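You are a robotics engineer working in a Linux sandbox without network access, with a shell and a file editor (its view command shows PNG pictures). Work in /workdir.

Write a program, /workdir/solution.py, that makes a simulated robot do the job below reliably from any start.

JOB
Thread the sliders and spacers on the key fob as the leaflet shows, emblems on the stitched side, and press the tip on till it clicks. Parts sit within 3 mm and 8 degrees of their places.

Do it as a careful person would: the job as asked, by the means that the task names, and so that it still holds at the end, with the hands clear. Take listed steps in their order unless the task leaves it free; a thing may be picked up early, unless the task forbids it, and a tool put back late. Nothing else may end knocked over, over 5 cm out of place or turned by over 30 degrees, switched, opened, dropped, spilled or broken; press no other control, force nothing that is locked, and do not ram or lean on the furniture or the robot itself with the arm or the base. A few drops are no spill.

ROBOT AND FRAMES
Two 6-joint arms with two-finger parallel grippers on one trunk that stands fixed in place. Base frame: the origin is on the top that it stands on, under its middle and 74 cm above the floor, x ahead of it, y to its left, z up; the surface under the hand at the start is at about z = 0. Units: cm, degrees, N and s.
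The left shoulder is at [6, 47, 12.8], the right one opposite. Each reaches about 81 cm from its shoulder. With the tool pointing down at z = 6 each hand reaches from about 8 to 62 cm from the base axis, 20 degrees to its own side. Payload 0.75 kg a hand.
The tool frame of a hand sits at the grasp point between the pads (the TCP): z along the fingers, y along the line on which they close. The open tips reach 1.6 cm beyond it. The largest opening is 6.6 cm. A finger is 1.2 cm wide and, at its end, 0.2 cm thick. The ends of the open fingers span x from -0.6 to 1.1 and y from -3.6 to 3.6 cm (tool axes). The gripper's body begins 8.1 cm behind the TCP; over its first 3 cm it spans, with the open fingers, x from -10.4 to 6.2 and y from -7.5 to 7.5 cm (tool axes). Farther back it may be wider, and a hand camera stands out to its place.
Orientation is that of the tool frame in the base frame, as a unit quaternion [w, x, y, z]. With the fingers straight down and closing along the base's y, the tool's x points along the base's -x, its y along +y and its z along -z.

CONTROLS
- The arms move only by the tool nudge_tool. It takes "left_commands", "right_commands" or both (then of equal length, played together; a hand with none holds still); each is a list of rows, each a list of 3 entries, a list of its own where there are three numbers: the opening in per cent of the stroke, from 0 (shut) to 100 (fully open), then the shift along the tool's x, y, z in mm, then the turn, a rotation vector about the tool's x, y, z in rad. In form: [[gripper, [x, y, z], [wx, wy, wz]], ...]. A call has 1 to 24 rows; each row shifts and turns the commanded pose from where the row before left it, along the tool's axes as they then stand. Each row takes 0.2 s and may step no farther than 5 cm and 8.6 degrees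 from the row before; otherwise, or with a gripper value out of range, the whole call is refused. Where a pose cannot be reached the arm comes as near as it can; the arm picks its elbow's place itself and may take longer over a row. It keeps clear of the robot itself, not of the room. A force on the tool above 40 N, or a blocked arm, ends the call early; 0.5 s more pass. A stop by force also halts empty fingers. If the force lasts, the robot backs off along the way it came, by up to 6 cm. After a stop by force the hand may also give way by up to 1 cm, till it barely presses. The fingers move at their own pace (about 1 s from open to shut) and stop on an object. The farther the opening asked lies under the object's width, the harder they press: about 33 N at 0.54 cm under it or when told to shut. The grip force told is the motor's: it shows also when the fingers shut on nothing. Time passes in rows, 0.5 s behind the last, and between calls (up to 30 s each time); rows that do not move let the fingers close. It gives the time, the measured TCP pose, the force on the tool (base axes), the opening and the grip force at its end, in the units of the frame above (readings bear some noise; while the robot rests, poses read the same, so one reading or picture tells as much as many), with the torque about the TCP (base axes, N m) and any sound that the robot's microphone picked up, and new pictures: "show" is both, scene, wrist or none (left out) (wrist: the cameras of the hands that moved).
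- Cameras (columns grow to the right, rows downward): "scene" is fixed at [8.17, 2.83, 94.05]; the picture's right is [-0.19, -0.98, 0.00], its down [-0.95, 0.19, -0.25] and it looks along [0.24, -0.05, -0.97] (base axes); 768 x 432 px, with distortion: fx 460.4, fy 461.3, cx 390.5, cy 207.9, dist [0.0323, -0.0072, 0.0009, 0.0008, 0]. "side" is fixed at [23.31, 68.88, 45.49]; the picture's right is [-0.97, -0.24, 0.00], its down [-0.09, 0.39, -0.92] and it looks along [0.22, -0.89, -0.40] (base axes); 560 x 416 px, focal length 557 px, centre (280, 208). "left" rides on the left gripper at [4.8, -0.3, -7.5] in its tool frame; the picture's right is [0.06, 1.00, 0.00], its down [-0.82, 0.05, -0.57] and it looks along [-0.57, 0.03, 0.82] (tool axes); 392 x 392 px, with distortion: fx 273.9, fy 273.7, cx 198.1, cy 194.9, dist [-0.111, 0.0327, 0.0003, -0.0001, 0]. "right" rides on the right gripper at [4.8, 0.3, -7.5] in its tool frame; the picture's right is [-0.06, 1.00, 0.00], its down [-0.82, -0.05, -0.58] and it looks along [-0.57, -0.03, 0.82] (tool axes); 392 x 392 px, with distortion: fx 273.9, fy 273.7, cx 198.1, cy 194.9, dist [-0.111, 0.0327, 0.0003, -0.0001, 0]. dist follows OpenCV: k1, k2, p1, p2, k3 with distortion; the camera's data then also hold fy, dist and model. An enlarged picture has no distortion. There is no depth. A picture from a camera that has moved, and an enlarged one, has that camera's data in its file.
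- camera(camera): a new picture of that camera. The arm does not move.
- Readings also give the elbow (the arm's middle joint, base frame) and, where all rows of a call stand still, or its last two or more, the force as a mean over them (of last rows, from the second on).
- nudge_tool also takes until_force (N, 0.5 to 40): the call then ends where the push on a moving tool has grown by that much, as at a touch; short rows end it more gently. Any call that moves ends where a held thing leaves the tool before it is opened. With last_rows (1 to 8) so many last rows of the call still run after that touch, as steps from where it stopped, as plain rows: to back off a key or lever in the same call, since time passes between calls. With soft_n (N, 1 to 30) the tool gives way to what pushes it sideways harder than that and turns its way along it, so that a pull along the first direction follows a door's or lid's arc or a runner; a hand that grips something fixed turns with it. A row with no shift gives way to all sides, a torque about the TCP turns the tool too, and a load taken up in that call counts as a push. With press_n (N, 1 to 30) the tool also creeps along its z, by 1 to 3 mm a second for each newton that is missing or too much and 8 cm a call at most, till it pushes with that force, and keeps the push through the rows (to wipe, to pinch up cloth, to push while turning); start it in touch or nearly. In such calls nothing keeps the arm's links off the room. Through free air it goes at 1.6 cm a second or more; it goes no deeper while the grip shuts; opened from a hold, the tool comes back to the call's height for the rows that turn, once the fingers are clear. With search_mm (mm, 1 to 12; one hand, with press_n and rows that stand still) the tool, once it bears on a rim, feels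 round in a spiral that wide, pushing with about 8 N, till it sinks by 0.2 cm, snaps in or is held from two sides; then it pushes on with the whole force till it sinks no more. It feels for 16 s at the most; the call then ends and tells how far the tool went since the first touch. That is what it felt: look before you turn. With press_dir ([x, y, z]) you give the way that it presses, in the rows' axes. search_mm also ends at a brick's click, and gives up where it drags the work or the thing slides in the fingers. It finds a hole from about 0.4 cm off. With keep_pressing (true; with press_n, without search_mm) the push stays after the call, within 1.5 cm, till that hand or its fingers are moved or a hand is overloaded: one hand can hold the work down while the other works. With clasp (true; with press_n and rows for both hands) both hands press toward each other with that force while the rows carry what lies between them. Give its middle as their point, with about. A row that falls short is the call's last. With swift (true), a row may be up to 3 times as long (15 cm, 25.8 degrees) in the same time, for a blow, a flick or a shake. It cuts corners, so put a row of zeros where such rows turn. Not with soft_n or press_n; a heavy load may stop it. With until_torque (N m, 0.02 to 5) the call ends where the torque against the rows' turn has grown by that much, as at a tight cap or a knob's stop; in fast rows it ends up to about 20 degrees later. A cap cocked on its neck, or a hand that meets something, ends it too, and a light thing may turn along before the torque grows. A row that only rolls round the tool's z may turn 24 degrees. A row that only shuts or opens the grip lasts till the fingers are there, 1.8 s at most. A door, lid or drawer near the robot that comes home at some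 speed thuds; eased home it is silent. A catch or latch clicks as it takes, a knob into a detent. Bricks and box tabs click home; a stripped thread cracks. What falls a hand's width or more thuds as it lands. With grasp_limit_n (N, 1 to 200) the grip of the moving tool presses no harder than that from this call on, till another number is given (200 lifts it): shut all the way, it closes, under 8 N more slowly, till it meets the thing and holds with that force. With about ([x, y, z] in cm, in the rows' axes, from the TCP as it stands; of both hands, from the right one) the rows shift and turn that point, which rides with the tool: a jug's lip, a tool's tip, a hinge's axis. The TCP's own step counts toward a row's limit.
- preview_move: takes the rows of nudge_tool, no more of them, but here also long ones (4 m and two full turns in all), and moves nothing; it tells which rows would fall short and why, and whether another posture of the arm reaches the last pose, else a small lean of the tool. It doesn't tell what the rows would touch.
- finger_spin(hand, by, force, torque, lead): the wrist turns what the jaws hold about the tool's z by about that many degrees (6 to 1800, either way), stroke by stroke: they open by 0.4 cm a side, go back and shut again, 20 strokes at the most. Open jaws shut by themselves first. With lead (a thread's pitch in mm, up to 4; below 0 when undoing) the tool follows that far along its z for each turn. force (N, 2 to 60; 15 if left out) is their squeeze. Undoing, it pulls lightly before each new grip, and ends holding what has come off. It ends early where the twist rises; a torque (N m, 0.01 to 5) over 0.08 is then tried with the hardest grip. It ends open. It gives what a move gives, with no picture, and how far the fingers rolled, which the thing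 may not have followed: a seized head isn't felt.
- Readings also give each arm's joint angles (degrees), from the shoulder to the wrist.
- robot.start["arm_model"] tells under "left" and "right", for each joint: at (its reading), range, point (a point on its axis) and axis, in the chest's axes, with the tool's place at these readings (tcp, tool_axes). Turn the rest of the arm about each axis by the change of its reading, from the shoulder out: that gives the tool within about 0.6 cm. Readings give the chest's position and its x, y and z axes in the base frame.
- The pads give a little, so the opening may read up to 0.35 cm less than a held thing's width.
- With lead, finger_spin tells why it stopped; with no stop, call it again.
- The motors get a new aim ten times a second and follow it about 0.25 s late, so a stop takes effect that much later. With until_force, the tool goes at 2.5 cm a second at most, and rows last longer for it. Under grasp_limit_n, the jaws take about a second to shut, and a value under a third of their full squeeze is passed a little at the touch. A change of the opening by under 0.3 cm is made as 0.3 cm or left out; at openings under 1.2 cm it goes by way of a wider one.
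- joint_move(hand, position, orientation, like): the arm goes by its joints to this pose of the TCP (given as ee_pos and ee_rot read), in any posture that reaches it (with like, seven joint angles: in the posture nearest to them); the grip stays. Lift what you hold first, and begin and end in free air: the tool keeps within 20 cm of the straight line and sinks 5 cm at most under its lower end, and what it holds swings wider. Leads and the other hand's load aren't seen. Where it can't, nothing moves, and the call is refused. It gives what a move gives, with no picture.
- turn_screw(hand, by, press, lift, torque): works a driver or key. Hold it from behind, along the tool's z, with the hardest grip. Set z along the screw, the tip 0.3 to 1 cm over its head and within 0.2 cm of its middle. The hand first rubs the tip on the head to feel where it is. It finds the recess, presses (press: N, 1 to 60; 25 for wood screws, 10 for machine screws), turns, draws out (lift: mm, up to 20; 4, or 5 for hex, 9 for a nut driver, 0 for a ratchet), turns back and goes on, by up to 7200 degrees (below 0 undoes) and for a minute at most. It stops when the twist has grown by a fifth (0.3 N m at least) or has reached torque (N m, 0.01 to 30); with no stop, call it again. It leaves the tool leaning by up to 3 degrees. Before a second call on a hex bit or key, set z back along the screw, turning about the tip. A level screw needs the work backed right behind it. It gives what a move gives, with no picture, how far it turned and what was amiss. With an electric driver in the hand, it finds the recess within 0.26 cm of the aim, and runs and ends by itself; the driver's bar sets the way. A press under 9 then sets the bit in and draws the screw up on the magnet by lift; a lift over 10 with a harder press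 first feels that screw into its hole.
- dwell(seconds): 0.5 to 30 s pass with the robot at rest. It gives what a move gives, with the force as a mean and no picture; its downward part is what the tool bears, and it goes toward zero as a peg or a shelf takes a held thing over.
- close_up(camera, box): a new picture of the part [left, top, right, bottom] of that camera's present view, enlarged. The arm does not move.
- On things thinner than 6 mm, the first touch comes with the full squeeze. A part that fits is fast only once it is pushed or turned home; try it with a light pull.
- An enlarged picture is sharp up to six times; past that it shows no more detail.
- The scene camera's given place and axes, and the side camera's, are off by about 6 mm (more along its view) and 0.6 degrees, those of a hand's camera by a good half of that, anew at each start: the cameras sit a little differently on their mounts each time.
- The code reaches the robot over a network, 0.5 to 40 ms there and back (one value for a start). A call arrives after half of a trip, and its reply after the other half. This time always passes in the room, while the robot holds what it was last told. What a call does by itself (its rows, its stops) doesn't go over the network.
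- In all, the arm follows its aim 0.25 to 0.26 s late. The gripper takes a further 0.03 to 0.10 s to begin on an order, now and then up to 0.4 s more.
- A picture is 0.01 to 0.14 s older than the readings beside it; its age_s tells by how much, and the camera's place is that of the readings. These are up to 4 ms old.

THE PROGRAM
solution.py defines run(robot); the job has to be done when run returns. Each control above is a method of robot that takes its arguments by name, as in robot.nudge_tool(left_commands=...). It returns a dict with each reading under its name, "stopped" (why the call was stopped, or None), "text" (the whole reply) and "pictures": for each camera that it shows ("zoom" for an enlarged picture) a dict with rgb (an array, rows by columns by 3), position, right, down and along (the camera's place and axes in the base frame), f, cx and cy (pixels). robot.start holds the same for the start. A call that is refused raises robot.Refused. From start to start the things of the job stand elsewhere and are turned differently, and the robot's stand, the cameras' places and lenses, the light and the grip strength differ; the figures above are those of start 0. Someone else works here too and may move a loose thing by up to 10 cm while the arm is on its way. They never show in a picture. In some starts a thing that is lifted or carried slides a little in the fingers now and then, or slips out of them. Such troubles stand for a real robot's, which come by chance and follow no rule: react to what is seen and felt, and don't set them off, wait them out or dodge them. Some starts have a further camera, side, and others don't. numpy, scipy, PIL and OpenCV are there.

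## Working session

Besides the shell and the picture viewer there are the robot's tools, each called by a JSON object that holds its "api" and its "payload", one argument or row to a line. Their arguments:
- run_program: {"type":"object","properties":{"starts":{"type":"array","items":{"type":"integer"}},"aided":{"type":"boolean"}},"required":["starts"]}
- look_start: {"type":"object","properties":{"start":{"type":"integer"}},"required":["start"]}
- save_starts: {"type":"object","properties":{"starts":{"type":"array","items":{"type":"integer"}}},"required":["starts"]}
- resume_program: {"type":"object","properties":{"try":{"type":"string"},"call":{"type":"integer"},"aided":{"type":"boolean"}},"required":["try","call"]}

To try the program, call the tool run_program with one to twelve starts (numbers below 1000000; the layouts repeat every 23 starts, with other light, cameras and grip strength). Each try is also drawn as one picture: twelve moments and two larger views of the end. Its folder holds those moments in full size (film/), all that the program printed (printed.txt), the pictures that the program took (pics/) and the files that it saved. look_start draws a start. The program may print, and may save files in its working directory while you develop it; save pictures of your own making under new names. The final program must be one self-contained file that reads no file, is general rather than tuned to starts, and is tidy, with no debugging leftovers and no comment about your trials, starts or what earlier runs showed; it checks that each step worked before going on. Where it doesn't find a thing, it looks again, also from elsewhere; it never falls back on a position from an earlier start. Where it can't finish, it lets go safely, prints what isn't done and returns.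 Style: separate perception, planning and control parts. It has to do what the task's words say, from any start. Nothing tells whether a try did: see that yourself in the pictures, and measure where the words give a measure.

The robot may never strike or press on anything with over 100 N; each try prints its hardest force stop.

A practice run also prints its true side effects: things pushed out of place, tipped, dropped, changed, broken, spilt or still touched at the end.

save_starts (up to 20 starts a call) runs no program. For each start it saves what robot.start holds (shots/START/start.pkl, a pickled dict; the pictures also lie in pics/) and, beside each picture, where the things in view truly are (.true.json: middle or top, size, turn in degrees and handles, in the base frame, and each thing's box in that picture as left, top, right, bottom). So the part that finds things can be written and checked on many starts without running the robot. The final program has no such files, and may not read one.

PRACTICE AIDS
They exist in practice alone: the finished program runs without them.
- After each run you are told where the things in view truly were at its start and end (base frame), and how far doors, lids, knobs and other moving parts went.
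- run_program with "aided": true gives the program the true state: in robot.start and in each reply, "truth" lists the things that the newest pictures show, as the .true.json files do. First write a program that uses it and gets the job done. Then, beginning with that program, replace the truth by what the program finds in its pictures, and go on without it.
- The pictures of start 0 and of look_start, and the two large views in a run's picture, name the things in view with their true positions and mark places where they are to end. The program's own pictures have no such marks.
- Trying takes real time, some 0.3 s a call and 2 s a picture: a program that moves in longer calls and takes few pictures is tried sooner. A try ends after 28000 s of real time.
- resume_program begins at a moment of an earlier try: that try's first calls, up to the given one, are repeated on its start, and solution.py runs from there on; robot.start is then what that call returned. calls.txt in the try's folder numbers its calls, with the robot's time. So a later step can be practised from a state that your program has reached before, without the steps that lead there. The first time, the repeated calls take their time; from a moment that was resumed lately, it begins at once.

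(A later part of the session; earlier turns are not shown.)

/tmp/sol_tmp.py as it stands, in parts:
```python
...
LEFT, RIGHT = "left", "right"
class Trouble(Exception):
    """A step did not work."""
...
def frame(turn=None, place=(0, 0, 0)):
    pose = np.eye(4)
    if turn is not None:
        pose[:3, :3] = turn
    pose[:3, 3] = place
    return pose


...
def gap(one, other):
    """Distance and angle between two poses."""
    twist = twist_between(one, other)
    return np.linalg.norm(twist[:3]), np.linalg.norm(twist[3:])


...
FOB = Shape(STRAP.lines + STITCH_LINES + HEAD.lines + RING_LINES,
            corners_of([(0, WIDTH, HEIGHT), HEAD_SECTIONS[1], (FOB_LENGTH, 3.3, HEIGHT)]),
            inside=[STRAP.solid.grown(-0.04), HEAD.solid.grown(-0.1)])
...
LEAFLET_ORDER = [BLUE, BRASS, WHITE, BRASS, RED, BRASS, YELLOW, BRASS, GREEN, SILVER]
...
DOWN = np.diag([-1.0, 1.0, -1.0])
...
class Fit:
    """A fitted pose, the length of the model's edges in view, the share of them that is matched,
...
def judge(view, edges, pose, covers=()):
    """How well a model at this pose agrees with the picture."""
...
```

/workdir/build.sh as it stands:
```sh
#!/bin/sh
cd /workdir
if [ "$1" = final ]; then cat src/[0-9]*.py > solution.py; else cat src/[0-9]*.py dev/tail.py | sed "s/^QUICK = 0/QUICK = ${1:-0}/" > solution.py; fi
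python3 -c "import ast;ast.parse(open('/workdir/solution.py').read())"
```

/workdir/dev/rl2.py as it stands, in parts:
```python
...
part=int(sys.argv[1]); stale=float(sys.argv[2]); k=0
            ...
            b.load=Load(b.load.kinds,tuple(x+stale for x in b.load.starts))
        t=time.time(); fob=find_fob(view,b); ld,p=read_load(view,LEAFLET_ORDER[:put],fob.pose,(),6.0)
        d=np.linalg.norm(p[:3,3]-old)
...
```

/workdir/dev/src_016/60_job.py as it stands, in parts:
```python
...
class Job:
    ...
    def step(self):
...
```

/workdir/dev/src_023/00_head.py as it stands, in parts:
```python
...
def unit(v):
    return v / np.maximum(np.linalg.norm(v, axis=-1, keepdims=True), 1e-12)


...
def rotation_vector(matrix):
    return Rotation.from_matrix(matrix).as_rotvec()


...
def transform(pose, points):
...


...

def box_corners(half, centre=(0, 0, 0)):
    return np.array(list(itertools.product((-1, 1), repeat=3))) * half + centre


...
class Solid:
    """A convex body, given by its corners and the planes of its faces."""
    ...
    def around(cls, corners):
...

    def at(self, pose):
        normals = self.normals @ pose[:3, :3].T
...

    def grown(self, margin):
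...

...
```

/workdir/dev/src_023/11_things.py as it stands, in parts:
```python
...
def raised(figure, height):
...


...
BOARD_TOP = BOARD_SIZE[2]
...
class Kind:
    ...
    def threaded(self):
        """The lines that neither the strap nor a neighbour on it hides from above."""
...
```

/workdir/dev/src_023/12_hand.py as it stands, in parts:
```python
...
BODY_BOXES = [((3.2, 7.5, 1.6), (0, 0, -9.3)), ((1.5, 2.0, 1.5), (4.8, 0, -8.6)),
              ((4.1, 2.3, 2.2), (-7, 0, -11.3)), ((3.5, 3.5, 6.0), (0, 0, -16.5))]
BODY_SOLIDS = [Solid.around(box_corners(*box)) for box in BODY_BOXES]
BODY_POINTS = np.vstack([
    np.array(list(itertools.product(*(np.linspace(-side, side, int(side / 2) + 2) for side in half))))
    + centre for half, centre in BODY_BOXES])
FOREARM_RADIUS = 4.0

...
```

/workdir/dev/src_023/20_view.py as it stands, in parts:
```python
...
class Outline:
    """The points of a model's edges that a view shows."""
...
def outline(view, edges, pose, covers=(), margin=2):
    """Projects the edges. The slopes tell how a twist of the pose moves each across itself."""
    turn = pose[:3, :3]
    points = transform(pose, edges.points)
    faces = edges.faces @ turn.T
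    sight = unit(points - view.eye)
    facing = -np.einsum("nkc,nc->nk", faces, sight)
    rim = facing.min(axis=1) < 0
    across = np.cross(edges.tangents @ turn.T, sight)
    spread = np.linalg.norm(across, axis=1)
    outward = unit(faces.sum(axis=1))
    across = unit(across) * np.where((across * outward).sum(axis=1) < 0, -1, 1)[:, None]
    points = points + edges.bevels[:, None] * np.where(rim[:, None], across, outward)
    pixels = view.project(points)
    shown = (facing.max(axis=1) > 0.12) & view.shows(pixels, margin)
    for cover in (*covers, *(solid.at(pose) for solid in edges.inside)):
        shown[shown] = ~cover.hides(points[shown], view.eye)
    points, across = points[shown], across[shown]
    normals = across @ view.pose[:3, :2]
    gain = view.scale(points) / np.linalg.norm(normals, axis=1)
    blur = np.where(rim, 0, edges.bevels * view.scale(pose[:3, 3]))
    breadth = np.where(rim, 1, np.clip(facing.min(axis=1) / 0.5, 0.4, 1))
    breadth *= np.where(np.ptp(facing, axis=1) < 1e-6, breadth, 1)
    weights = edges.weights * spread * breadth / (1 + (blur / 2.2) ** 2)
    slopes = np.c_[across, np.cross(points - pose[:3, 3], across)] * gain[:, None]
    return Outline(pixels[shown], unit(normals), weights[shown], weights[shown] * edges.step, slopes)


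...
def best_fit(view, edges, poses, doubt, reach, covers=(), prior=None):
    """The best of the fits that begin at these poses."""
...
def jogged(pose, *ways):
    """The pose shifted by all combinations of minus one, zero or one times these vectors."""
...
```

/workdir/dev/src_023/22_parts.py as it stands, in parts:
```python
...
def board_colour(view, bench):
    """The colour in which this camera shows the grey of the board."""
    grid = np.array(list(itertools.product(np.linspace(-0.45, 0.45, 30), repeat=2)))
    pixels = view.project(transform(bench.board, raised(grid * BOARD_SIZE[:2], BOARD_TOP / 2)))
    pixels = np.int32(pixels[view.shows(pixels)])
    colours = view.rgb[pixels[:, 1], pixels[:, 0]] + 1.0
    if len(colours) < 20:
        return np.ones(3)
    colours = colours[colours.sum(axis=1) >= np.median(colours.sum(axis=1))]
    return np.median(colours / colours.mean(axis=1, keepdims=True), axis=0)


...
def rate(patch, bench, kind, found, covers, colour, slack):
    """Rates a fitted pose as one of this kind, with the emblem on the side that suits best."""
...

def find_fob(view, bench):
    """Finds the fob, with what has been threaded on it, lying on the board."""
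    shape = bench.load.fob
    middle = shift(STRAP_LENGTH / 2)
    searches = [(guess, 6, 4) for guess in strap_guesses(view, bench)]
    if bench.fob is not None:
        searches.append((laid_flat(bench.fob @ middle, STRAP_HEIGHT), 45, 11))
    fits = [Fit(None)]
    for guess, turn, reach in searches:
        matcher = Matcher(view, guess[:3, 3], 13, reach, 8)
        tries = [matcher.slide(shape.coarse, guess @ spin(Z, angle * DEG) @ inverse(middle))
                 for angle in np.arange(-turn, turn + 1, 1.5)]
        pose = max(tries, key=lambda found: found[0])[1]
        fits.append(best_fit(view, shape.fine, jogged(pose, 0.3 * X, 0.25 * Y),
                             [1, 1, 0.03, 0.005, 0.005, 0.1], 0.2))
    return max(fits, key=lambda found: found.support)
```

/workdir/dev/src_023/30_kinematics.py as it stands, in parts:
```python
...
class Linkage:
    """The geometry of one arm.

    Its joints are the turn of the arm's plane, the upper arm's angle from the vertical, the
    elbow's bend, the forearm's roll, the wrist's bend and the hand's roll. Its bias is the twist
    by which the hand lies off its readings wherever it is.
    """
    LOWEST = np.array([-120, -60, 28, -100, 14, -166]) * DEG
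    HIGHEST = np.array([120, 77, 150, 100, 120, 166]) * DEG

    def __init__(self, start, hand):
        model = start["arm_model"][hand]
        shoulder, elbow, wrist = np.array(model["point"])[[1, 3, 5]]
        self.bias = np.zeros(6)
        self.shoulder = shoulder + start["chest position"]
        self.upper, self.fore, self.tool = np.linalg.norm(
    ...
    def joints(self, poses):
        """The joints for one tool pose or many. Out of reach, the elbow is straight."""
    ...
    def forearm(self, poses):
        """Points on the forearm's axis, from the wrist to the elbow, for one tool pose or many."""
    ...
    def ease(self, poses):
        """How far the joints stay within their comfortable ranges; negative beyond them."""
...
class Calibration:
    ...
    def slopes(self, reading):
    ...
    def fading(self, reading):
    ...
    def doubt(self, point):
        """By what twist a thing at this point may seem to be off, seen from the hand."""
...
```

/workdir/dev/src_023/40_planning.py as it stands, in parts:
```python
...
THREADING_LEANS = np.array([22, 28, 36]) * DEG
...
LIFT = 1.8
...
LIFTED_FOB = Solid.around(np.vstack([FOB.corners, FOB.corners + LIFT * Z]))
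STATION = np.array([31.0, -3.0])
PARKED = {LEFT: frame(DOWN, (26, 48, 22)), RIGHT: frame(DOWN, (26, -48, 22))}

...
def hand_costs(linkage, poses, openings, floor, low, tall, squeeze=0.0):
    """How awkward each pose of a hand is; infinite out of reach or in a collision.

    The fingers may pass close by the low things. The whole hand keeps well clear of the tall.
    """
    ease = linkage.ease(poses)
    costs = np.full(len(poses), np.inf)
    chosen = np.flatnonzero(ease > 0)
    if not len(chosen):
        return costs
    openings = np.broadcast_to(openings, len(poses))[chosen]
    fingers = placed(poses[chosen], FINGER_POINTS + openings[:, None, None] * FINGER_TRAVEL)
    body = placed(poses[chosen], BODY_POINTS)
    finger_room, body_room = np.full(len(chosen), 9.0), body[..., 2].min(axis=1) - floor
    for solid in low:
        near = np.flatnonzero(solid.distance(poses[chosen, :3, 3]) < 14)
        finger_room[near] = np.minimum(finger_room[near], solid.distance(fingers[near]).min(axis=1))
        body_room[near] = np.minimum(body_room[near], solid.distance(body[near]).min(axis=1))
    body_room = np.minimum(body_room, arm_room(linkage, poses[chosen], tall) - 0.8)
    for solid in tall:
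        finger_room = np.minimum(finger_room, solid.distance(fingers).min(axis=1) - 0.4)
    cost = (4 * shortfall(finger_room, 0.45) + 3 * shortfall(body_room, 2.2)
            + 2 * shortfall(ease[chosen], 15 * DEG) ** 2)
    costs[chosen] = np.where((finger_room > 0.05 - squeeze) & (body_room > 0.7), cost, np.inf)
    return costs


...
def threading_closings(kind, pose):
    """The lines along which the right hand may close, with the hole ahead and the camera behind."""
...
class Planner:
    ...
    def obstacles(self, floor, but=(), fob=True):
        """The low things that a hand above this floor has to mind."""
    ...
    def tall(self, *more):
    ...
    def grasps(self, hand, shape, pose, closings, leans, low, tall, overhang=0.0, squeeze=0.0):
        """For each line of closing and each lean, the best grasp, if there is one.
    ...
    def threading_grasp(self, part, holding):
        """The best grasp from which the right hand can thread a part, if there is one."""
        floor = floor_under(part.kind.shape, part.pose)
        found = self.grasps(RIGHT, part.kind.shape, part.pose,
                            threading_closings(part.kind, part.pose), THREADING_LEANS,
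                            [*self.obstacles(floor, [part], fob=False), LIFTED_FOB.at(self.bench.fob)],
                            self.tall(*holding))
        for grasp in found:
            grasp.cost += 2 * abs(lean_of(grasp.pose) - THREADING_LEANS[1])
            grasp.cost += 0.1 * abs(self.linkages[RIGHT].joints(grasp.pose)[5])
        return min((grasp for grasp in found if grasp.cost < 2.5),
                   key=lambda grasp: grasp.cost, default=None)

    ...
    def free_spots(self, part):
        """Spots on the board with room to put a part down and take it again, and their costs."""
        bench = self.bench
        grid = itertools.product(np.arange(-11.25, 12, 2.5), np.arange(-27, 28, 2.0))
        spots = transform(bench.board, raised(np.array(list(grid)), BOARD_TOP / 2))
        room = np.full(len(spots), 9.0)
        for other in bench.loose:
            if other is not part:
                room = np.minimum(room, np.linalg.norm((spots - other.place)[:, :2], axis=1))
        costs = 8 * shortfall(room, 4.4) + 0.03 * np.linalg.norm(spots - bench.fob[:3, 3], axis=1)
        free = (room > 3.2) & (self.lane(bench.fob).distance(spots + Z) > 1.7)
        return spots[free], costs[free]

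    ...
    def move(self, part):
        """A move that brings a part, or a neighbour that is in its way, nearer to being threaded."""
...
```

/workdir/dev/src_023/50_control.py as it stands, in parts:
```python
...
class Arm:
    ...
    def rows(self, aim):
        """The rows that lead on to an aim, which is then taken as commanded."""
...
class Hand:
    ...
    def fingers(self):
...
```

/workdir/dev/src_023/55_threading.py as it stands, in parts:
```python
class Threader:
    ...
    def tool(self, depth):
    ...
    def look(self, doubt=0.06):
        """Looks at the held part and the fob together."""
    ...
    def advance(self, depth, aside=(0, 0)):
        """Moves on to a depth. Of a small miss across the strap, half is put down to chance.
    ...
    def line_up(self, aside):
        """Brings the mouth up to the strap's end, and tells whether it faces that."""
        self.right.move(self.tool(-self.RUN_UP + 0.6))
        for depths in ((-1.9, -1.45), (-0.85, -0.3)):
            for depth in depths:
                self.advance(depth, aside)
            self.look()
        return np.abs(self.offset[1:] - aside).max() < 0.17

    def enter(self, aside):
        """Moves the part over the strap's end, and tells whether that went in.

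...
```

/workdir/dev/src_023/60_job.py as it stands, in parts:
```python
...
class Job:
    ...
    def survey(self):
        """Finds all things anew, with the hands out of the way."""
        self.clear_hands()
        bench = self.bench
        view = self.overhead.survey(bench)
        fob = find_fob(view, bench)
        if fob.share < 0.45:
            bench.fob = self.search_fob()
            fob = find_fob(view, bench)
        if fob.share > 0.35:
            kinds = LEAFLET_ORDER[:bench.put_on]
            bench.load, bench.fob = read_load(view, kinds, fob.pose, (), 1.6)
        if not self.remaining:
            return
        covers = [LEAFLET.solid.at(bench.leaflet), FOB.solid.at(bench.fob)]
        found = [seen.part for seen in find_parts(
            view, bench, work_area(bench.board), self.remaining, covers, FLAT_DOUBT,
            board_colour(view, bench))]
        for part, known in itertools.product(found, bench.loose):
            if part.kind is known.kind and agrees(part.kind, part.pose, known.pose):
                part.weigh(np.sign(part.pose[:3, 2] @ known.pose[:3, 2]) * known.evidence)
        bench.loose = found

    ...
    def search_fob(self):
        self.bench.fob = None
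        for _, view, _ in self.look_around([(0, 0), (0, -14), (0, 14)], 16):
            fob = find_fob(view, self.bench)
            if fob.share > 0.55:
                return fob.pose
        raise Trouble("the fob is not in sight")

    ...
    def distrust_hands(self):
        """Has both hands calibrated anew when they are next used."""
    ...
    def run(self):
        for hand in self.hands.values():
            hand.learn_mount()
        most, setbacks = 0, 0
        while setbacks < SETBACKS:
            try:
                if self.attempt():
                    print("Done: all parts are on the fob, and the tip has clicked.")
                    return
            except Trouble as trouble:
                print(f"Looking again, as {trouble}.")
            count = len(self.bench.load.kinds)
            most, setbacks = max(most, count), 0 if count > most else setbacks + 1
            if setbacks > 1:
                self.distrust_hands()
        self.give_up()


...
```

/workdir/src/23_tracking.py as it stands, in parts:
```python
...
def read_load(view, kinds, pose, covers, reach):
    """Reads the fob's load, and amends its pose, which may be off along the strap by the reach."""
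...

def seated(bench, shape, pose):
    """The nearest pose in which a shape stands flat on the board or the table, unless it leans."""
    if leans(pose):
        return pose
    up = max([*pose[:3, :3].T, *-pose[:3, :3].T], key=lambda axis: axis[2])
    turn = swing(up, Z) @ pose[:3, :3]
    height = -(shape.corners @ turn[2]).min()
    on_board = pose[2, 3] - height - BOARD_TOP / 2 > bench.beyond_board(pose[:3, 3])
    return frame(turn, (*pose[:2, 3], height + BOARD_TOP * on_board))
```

```bash
cd /workdir && cat > /tmp/ed.py <<'E'
def sub(f,a,b,n=1):
    f='/workdir/'+f; s=open(f).read(); assert s.count(a)==n,(f,a,s.count(a)); open(f,'w').write(s.replace(a,b))
E
python3 - <<'E'
import sys; sys.path.insert(0,'/tmp')
from ed import sub
sub('src/22_parts.py','''def find_fob(view, bench):
    """Finds the fob, with what has been threaded on it, lying on the board."""
    shape = bench.load.fob
''','''def find_fob(view, bench, shape):
    """Finds the fob, which has this shape with what is on it, lying on the board."""
''')
sub('src/23_tracking.py','''

def seated(''','''

def read_fob(view, bench):
    """The load and the fit of the resting fob. As the parts may have slid, it is also sought bare."""
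    readings = [(bench.load, Fit(None))]
    for shape in dict.fromkeys([bench.load.fob, FOB]):
        found = find_fob(view, bench, shape)
        if found.support > 0:
            load, pose = read_load(view, LEAFLET_ORDER[:bench.put_on], found.pose, (), 6.0)
            readings.append((load, judge(view, load.fob.fine, pose)))
    return max(readings, key=lambda reading: reading[1].support)


def seated(''')
sub('src/60_job.py','''        fob = find_fob(view, bench)
        if fob.share < 0.45:
            bench.fob = self.search_fob()
            fob = find_fob(view, bench)
        if fob.share > 0.35:
            kinds = LEAFLET_ORDER[:bench.put_on]
            bench.load, bench.fob = read_load(view, kinds, fob.pose, (), 1.6)
''','''        load, fob = read_fob(view, bench)
        if fob.share < 0.45:
            bench.fob = self.search_fob()
            load, fob = read_fob(view, bench)
        if fob.support > 0:
            bench.load, bench.fob = load, fob.pose
''')
sub('src/60_job.py','fob = find_fob(view, self.bench)','fob = find_fob(view, self.bench, self.bench.load.fob)')
sub('src/60_job.py','''            most, setbacks = max(most, count), 0 if count > most else setbacks + 1
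            if setbacks > 1:
                self.distrust_hands()
''','''            most, setbacks = max(most, count), 0 if count > most else setbacks + 1
            self.distrust_hands()
''')
sub('src/30_kinematics.py','''    by which the hand lies off its readings wherever it is.
    """
    LOWEST = np.array([-120, -60, 28,''','''    by which the hand lies off its readings wherever it is. The upper arm is hardly to lean back,
    as the elbow would then swing out to where a wall may be.
    """
    LOWEST = np.array([-120, -5, 28,''')
sub('src/40_planning.py','(26, 48, 22)), RIGHT: frame(DOWN, (26, -48, 22))','(36, 41, 22)), RIGHT: frame(DOWN, (36, -41, 22))')
sub('src/55_threading.py','''        self.right.move(self.tool(-self.RUN_UP + 0.6))
        for depths in ((-1.9, -1.45), (-0.85, -0.3)):
            for depth in depths:
                self.advance(depth, aside)
            self.look()
''','''        self.right.move(self.tool(-self.RUN_UP + 0.6))
        holder = self.left.pose
        for depths in ((-1.9, -1.45), (-0.85, -0.3)):
            for depth in depths:
                self.advance(depth, aside)
                if gap(holder, self.left.pose)[0] > 0.2:
                    raise Trouble(f"the {self.right.part.kind.name} meets the strap too early")
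            self.look()
''')
E
cd dev && sed -i 's/t=time.time(); fob=find_fob(view,b); ld,p=read_load(view,LEAFLET_ORDER\[:put\],fob.pose,(),6.0)/t=time.time(); b.put_on=put; ld,fob=read_fob(view,b); p=fob.pose/' rl2.py && export OMP_NUM_THREADS=1; (timeout 560 python3 rl2.py 0 0 > /tmp/a0.txt 2>&1 &  sleep 3; timeout 550 python3 rl2.py 1 2.5 > /tmp/a1.txt 2>&1; wait); cat /tmp/a0.txt /tmp/a1.txt | cut -c1-120
```

```text
023_start304 281 had 1 of 1 read 1 share 0.82 -> 0.82 moved 0.01 [2.] 9s 
023_start304 898 had 5 of 5 read 5 share 0.87 -> 0.87 moved 0.00 [1.35] 12s 
023_start304 1531 had 10 of 10 read 10 share 0.88 -> 0.88 moved 0.01 [-0.9] 15s 
023_start306 158 had 0 of 0 read 0 share 0.92 -> 0.92 moved 0.00 [] 4s 
023_start306 595 had 0 of 0 read 0 share 0.93 -> 0.93 moved 0.00 [] 4s 
023_start306 963 had 4 of 4 read 4 share 0.88 -> 0.88 moved 0.09 [1.3] 10s 
023_start306 1374 had 10 of 10 read 10 share 0.90 -> 0.90 moved 0.01 [-1.1] 15s 
023_start308 456 had 1 of 1 read 1 share 0.93 -> 0.93 moved 0.00 [1.5] 9s 
023_start308 863 had 5 of 5 read 5 share 0.89 -> 0.89 moved 0.02 [1.3] 13s 
023_start308 1281 had 10 of 10 read 10 share 0.87 -> 0.87 moved 0.00 [-1.1] 16s 
023_start310 407 had 1 of 1 read 1 share 0.90 -> 0.90 moved 0.05 [1.25] 9s 
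023_start310 668 had 3 of 3 read 3 share 0.92 -> 0.92 moved 0.05 [1.2] 10s 
023_start310 990 had 7 of 7 read 7 share 0.91 -> 0.91 moved 0.00 [1.2] 12s 
023_start316 11 had 0 of 0 read 0 share 0.91 -> 0.91 moved 0.01 [] 3s 
023_start316 670 had 0 of 0 read 0 share 0.89 -> 0.89 moved 0.00 [] 4s 
023_start316 1062 had 4 of 4 read 4 share 0.89 -> 0.89 moved 0.00 [1.25] 10s 
023_start316 1492 had 10 of 10 read 10 share 0.91 -> 0.91 moved 0.00 [-1.1] 15s 
023_start318 394 had 1 of 1 read 1 share 0.93 -> 0.93 moved 0.00 [1.9] 8s 
023_start318 768 had 5 of 5 read 5 share 0.88 -> 0.88 moved 0.03 [1.4] 10s 
023_start318 1184 had 10 of 10 read 10 share 0.88 -> 0.88 moved 0.00 [-1.1] 13s 
023_start320 356 had 1 of 1 read 1 share 0.94 -> 0.94 moved 0.04 [1.3] 8s 
023_start320 725 had 5 of 5 read 5 share 0.94 -> 0.94 moved 0.07 [1.35] 11s 
023_start320 829 had 5 of 5 read 5 share 0.95 -> 0.95 moved 0.00 [1.3] 11s 
023_start320 1114 had 7 of 7 read 7 share 0.94 -> 0.94 moved 0.01 [1.35] 12s 
023_start322 10 had 0 of 0 read 0 share 0.92 -> 0.92 moved 0.01 [] 3s 
023_start322 477 had 1 of 1 read 1 share 0.91 -> 0.91 moved 0.00 [1.35] 8s 
023_start322 971 had 3 of 4 read 3 share 0.91 -> 0.91 moved 3.23 [4.45] 13s ***
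023_start322 1037 had 2 of 4 read 3 share 0.91 -> 0.91 moved 11.27 [5.6] 12s ***
023_start322 1090 had 2 of 4 read 3 share 0.91 -> 0.91 moved 11.26 [5.6] 12s ***
023_start322 1140 had 2 of 4 read 3 share 0.91 -> 0.91 moved 11.25 [5.6] 11s ***
023_start322 1191 had 2 of 4 read 3 share 0.91 -> 0.91 moved 11.40 [5.6] 11s ***
023_start304 670 had 3 of 3 read 3 share 0.85 -> 0.85 moved 0.03 [1.4] 11s 
023_start304 1112 had 7 of 7 read 7 share 0.83 -> 0.83 moved 0.04 [1.35] 13s 
023_start306 794 had 2 of 2 read 2 share 0.93 -> 0.93 moved 0.04 [1.2] 9s 
023_start306 1124 had 6 of 6 read 6 share 0.87 -> 0.87 moved 0.03 [1.35] 11s 
023_start308 666 had 3 of 3 read 3 share 0.90 -> 0.90 moved 0.07 [1.4] 11s 
023_start308 1039 had 7 of 7 read 7 share 0.89 -> 0.89 moved 0.03 [1.35] 14s 
023_start310 512 had 1 of 1 read 1 share 0.92 -> 0.92 moved 0.04 [1.25] 8s 
023_start310 830 had 5 of 5 read 3 share 0.72 -> 0.72 moved 0.17 [3.5] 12s ***
023_start316 897 had 2 of 2 read 2 share 0.90 -> 0.90 moved 0.02 [1.2] 9s 
023_start316 1242 had 6 of 6 read 6 share 0.91 -> 0.91 moved 0.05 [1.1] 12s 
023_start318 590 had 3 of 3 read 3 share 0.88 -> 0.88 moved 0.02 [1.25] 10s 
023_start318 959 had 7 of 7 read 7 share 0.87 -> 0.87 moved 0.03 [1.45] 11s 
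023_start320 560 had 3 of 3 read 3 share 0.94 -> 0.94 moved 0.06 [1.4] 10s 
023_start320 779 had 5 of 5 read 5 share 0.94 -> 0.94 moved 0.02 [1.3] 11s 
023_start320 924 had 5 of 5 read 5 share 0.94 -> 0.94 moved 0.05 [1.35] 12s 
023_start322 733 had 3 of 3 read 3 share 0.92 -> 0.92 moved 0.03 [1.25] 10s 
023_start322 1013 had 2 of 4 read 3 share 0.91 -> 0.91 moved 11.37 [5.6] 10s ***
023_start322 1063 had 2 of 4 read 3 share 0.91 -> 0.91 moved 11.36 [5.6] 10s ***
023_start322 1114 had 2 of 4 read 3 share 0.91 -> 0.91 moved 11.39 [5.6] 10s ***
023_start322 1166 had 2 of 4 read 3 share 0.91 -> 0.91 moved 11.24 [5.6] 10s ***
```

```bash
cd /workdir && grep -n '.\{101,\}' src/*.py; ./build.sh final; python3 dev/lint.py solution.py
```

```text
src/11_things.py:142:    """A part, the evidence that its emblem is toward z, and by how many cm its place is in doubt."""
src/12_hand.py:13:    np.array(list(itertools.product(*(np.linspace(-side, side, int(side / 2) + 2) for side in half))))
src/20_view.py:109:    return Outline(pixels[shown], unit(normals), weights[shown], weights[shown] * edges.step, slopes)
src/20_view.py:170:            weighted = line.slopes.T * line.weights * sureness / (1 + errors ** 2) / (0.5 * reach) ** 2
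src/20_view.py:210:    return (strength >= np.maximum(beside[1], beside[2])) * rise ** 2 / (rise ** 2 + 0.04 ** 2), angle
src/20_view.py:221:        maps = [2.7 * cv2.GaussianBlur(edges * np.cos(angles - np.float32(angle)) ** 12, (0, 0), 1.1)
src/21_survey.py:25:    return best_fit(view, shape.fine, jogged(pose, 0.6 * X, 0.6 * Y), [2, 2, 1.5, 0.01, 0.01, 0.1], 0.8)
src/21_survey.py:66:        cv2.warpAffine(piece.rgb, warp, rgb.shape[1::-1], rgb, cv2.INTER_CUBIC, cv2.BORDER_TRANSPARENT)
src/22_parts.py:220:                        readings[kind].append(rate(patch, bench, kind, found, covers, colour, slack))
src/22_parts.py:234:    xx, yy, xy = (cv2.GaussianBlur(weight * (slopes[i] * slopes[j]).sum(axis=2), (0, 0), 0.8 * scale)
src/23_tracking.py:126:    """The load and the fit of the resting fob. As the parts may have slid, it is also sought bare."""
src/30_kinematics.py:34:        forearm = Rotation.from_euler("ZY", np.stack([plane, slope + at_wrist], axis=-1)).as_matrix()
src/30_kinematics.py:101:        self.spread[12:, 12:] += np.diag((1 - fading[12:] ** 2) * self.LOCAL ** 2 + self.LOCAL ** 2 / 100)
src/40_planning.py:219:        return [Solid.around(np.vstack([solid.corners + rise * Z for rise in (LIFT, -4)])).grown(1.2)
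src/40_planning.py:235:                            [*self.obstacles(floor, [part], fob=False), LIFTED_FOB.at(self.bench.fob)],
src/40_planning.py:331:        """A move that brings a part, or a neighbour that is in its way, nearer to being threaded."""
src/40_planning.py:353:        """A pose from which the hand's camera looks steeply at a point that far beyond the fingers."""
src/40_planning.py:392:            cost += 10 * max(min(linkage.ease(poses[[0, -1]]).min(), 0) - linkage.ease(poses).min(), 0)
src/50_control.py:89:            rows.append([self.grip, (10 * step[:3, 3]).tolist(), rotation_vector(step[:3, :3]).tolist()])
src/50_control.py:137:        return self.linkage.pose(self.linkage.joints(aim) + force @ self.pad_slopes / self.STIFFNESS)
src/50_control.py:213:        """Shifts the hand till its pad is where this pose has it. Weights are inverse tolerances."""
src/60_job.py:211:        """Looks at a part from above a grasp, and tells whether that, moved with it, still suits."""
undefined []
unused []
attrs ['Refused', 'as_matrix', 'as_rotvec', 'close_up', 'cycle', 'default_rng', 'elements', 'equations', 'from_euler', 'from_matrix', 'from_quat', 'multivariate_normal', 'nudge_tool', 'product']
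long [352, 451, 591, 652, 692, 703, 741, 782, 1003, 1017, 1212, 1264, 1331, 1570, 1586, 1682, 1704, 1743, 1837, 1885, 1961, 2404]
```

```bash
cd /workdir && python3 - <<'E'
import sys; sys.path.insert(0,'/tmp')
from ed import sub
sub('src/11_things.py','"""A part, the evidence that its emblem is toward z, and by how many cm its place is in doubt."""','"""A part, the evidence that its emblem is toward z, and the doubt about its place in cm."""')
sub('src/12_hand.py','''BODY_POINTS = np.vstack([
    np.array(list(itertools.product(*(np.linspace(-side, side, int(side / 2) + 2) for side in half))))
    + centre for half, centre in BODY_BOXES])
''','''BODY_POINTS = np.vstack([
    lattice(*(np.linspace(-side, side, int(side / 2) + 2) for side in half)) + centre
    for half, centre in BODY_BOXES])
''')
sub('src/00_head.py','''def box_corners(half, centre=(0, 0, 0)):
    return np.array(list(itertools.product((-1, 1), repeat=3))) * half + centre
''','''def lattice(*axes):
    return np.array(list(itertools.product(*axes)))


def box_corners(half, centre=(0, 0, 0)):
    return lattice(*[(-1, 1)] * 3) * half + centre
''')
sub('src/22_parts.py','''grid = np.array(list(itertools.product(np.linspace(-0.45, 0.45, 30), repeat=2)))''','''grid = lattice(*[np.linspace(-0.45, 0.45, 30)] * 2)''')
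sub('src/40_planning.py','''        grid = itertools.product(np.arange(-11.25, 12, 2.5), np.arange(-27, 28, 2.0))
        spots = transform(bench.board, raised(np.array(list(grid)), BOARD_TOP / 2))
''','''        grid = lattice(np.arange(-11.25, 12, 2.5), np.arange(-27, 28, 2.0))
        spots = transform(bench.board, raised(grid, BOARD_TOP / 2))
''')
sub('src/20_view.py','''    weights = edges.weights * spread * breadth / (1 + (blur / 2.2) ** 2)
''','''    weights = (edges.weights * spread * breadth / (1 + (blur / 2.2) ** 2))[shown]
''')
sub('src/20_view.py','Outline(pixels[shown], unit(normals), weights[shown], weights[shown] * edges.step, slopes)','Outline(pixels[shown], unit(normals), weights, weights * edges.step, slopes)')
sub('src/20_view.py','''            weighted = line.slopes.T * line.weights * sureness / (1 + errors ** 2) / (0.5 * reach) ** 2
''','''            weights = line.weights * sureness / (1 + errors ** 2) / (0.5 * reach) ** 2
            weighted = line.slopes.T * weights
''')
sub('src/20_view.py','''    return (strength >= np.maximum(beside[1], beside[2])) * rise ** 2 / (rise ** 2 + 0.04 ** 2), angle
''','''    ridge = strength >= np.maximum(beside[1], beside[2])
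    return ridge * rise ** 2 / (rise ** 2 + 0.04 ** 2), angle
''')
sub('src/20_view.py','''        maps = [2.7 * cv2.GaussianBlur(edges * np.cos(angles - np.float32(angle)) ** 12, (0, 0), 1.1)
                for angle in np.arange(self.DIRECTIONS) * np.pi / self.DIRECTIONS]
''','''        maps = [2.7 * cv2.GaussianBlur(edges * np.cos(angles - angle) ** 12, (0, 0), 1.1)
                for angle in np.float32(np.arange(self.DIRECTIONS) * np.pi / self.DIRECTIONS)]
''')
sub('src/21_survey.py','''    return best_fit(view, shape.fine, jogged(pose, 0.6 * X, 0.6 * Y), [2, 2, 1.5, 0.01, 0.01, 0.1], 0.8)
''','''    return best_fit(view, shape.fine, jogged(pose, 0.6 * X, 0.6 * Y),
                    [2, 2, 1.5, 0.01, 0.01, 0.1], 0.8)
''')
sub('src/21_survey.py','''rgb.shape[1::-1], rgb, cv2.INTER_CUBIC, cv2.BORDER_TRANSPARENT)''','''rgb.shape[1::-1], rgb, cv2.INTER_CUBIC,
                       cv2.BORDER_TRANSPARENT)''')
sub('src/22_parts.py','''                        readings[kind].append(rate(patch, bench, kind, found, covers, colour, slack))
''','''                        seen = rate(patch, bench, kind, found, covers, colour, slack)
                        readings[kind].append(seen)
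''')
sub('src/22_parts.py','''    xx, yy, xy = (cv2.GaussianBlur(weight * (slopes[i] * slopes[j]).sum(axis=2), (0, 0), 0.8 * scale)
                  for i, j in ((0, 0), (1, 1), (0, 1)))
''','''    products = [(slopes[i] * slopes[j]).sum(axis=2) for i, j in ((0, 0), (1, 1), (0, 1))]
    xx, yy, xy = (cv2.GaussianBlur(weight * product, (0, 0), 0.8 * scale) for product in products)
''')
sub('src/23_tracking.py','"""The load and the fit of the resting fob. As the parts may have slid, it is also sought bare."""','"""The load and the fit of the resting fob. As parts may have slid, it is also sought bare."""')
sub('src/30_kinematics.py','''        forearm = Rotation.from_euler("ZY", np.stack([plane, slope + at_wrist], axis=-1)).as_matrix()
        rest = np.swapaxes(forearm, -1, -2) @ turn
''','''        forearm = Rotation.from_euler("ZY", np.stack([plane, slope + at_wrist], axis=-1))
        rest = forearm.inv().as_matrix() @ turn
''')
sub('src/30_kinematics.py','''np.diag((1 - fading[12:] ** 2) * self.LOCAL ** 2 + self.LOCAL ** 2 / 100)''','''np.diag((1.01 - fading[12:] ** 2) * self.LOCAL ** 2)''')
sub('src/40_planning.py','''        return [Solid.around(np.vstack([solid.corners + rise * Z for rise in (LIFT, -4)])).grown(1.2)
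                for solid in solids]
''','''        swept = [np.vstack([solid.corners + rise * Z for rise in (LIFT, -4)]) for solid in solids]
        return [Solid.around(corners).grown(1.2) for corners in swept]
''')
sub('src/40_planning.py','''        found = self.grasps(RIGHT, part.kind.shape, part.pose,
                            threading_closings(part.kind, part.pose), THREADING_LEANS,
                            [*self.obstacles(floor, [part], fob=False), LIFTED_FOB.at(self.bench.fob)],
                            self.tall(*holding))
''','''        low = [*self.obstacles(floor, [part], fob=False), LIFTED_FOB.at(self.bench.fob)]
        found = self.grasps(RIGHT, part.kind.shape, part.pose,
                            threading_closings(part.kind, part.pose), THREADING_LEANS,
                            low, self.tall(*holding))
''')
sub('src/40_planning.py','"""A move that brings a part, or a neighbour that is in its way, nearer to being threaded."""','"""A move that brings a part, or a neighbour in its way, nearer to being threaded."""')
sub('src/40_planning.py','"""A pose from which the hand\'s camera looks steeply at a point that far beyond the fingers."""','"""A pose whose camera looks steeply down at a point that far beyond the fingers."""')
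sub('src/40_planning.py','''            cost += 10 * max(min(linkage.ease(poses[[0, -1]]).min(), 0) - linkage.ease(poses).min(), 0)
''','''            ease = linkage.ease(poses)
            cost += 10 * max(min(ease[0], ease[-1], 0) - ease.min(), 0)
''')
sub('src/50_control.py','''            rows.append([self.grip, (10 * step[:3, 3]).tolist(), rotation_vector(step[:3, :3]).tolist()])
''','''            way, turn = 10 * step[:3, 3], rotation_vector(step[:3, :3])
            rows.append([self.grip, way.tolist(), turn.tolist()])
''')
sub('src/50_control.py','''        return self.linkage.pose(self.linkage.joints(aim) + force @ self.pad_slopes / self.STIFFNESS)
''','''        strain = force @ self.pad_slopes / self.STIFFNESS
        return self.linkage.pose(self.linkage.joints(aim) + strain)
''')
sub('src/50_control.py','"""Shifts the hand till its pad is where this pose has it. Weights are inverse tolerances."""','"""Shifts the hand till its pad is as in this pose. The weights are inverse tolerances."""')
sub('src/60_job.py','"""Looks at a part from above a grasp, and tells whether that, moved with it, still suits."""','"""Looks at a part from above a grasp, moves that with it, and tells whether it suits."""')
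E
./build.sh final; python3 dev/lint.py solution.py; ./build.sh
```

```text
undefined []
unused []
attrs ['Refused', 'as_matrix', 'as_rotvec', 'close_up', 'cycle', 'default_rng', 'elements', 'equations', 'from_euler', 'from_matrix', 'from_quat', 'multivariate_normal', 'nudge_tool']
long []
```

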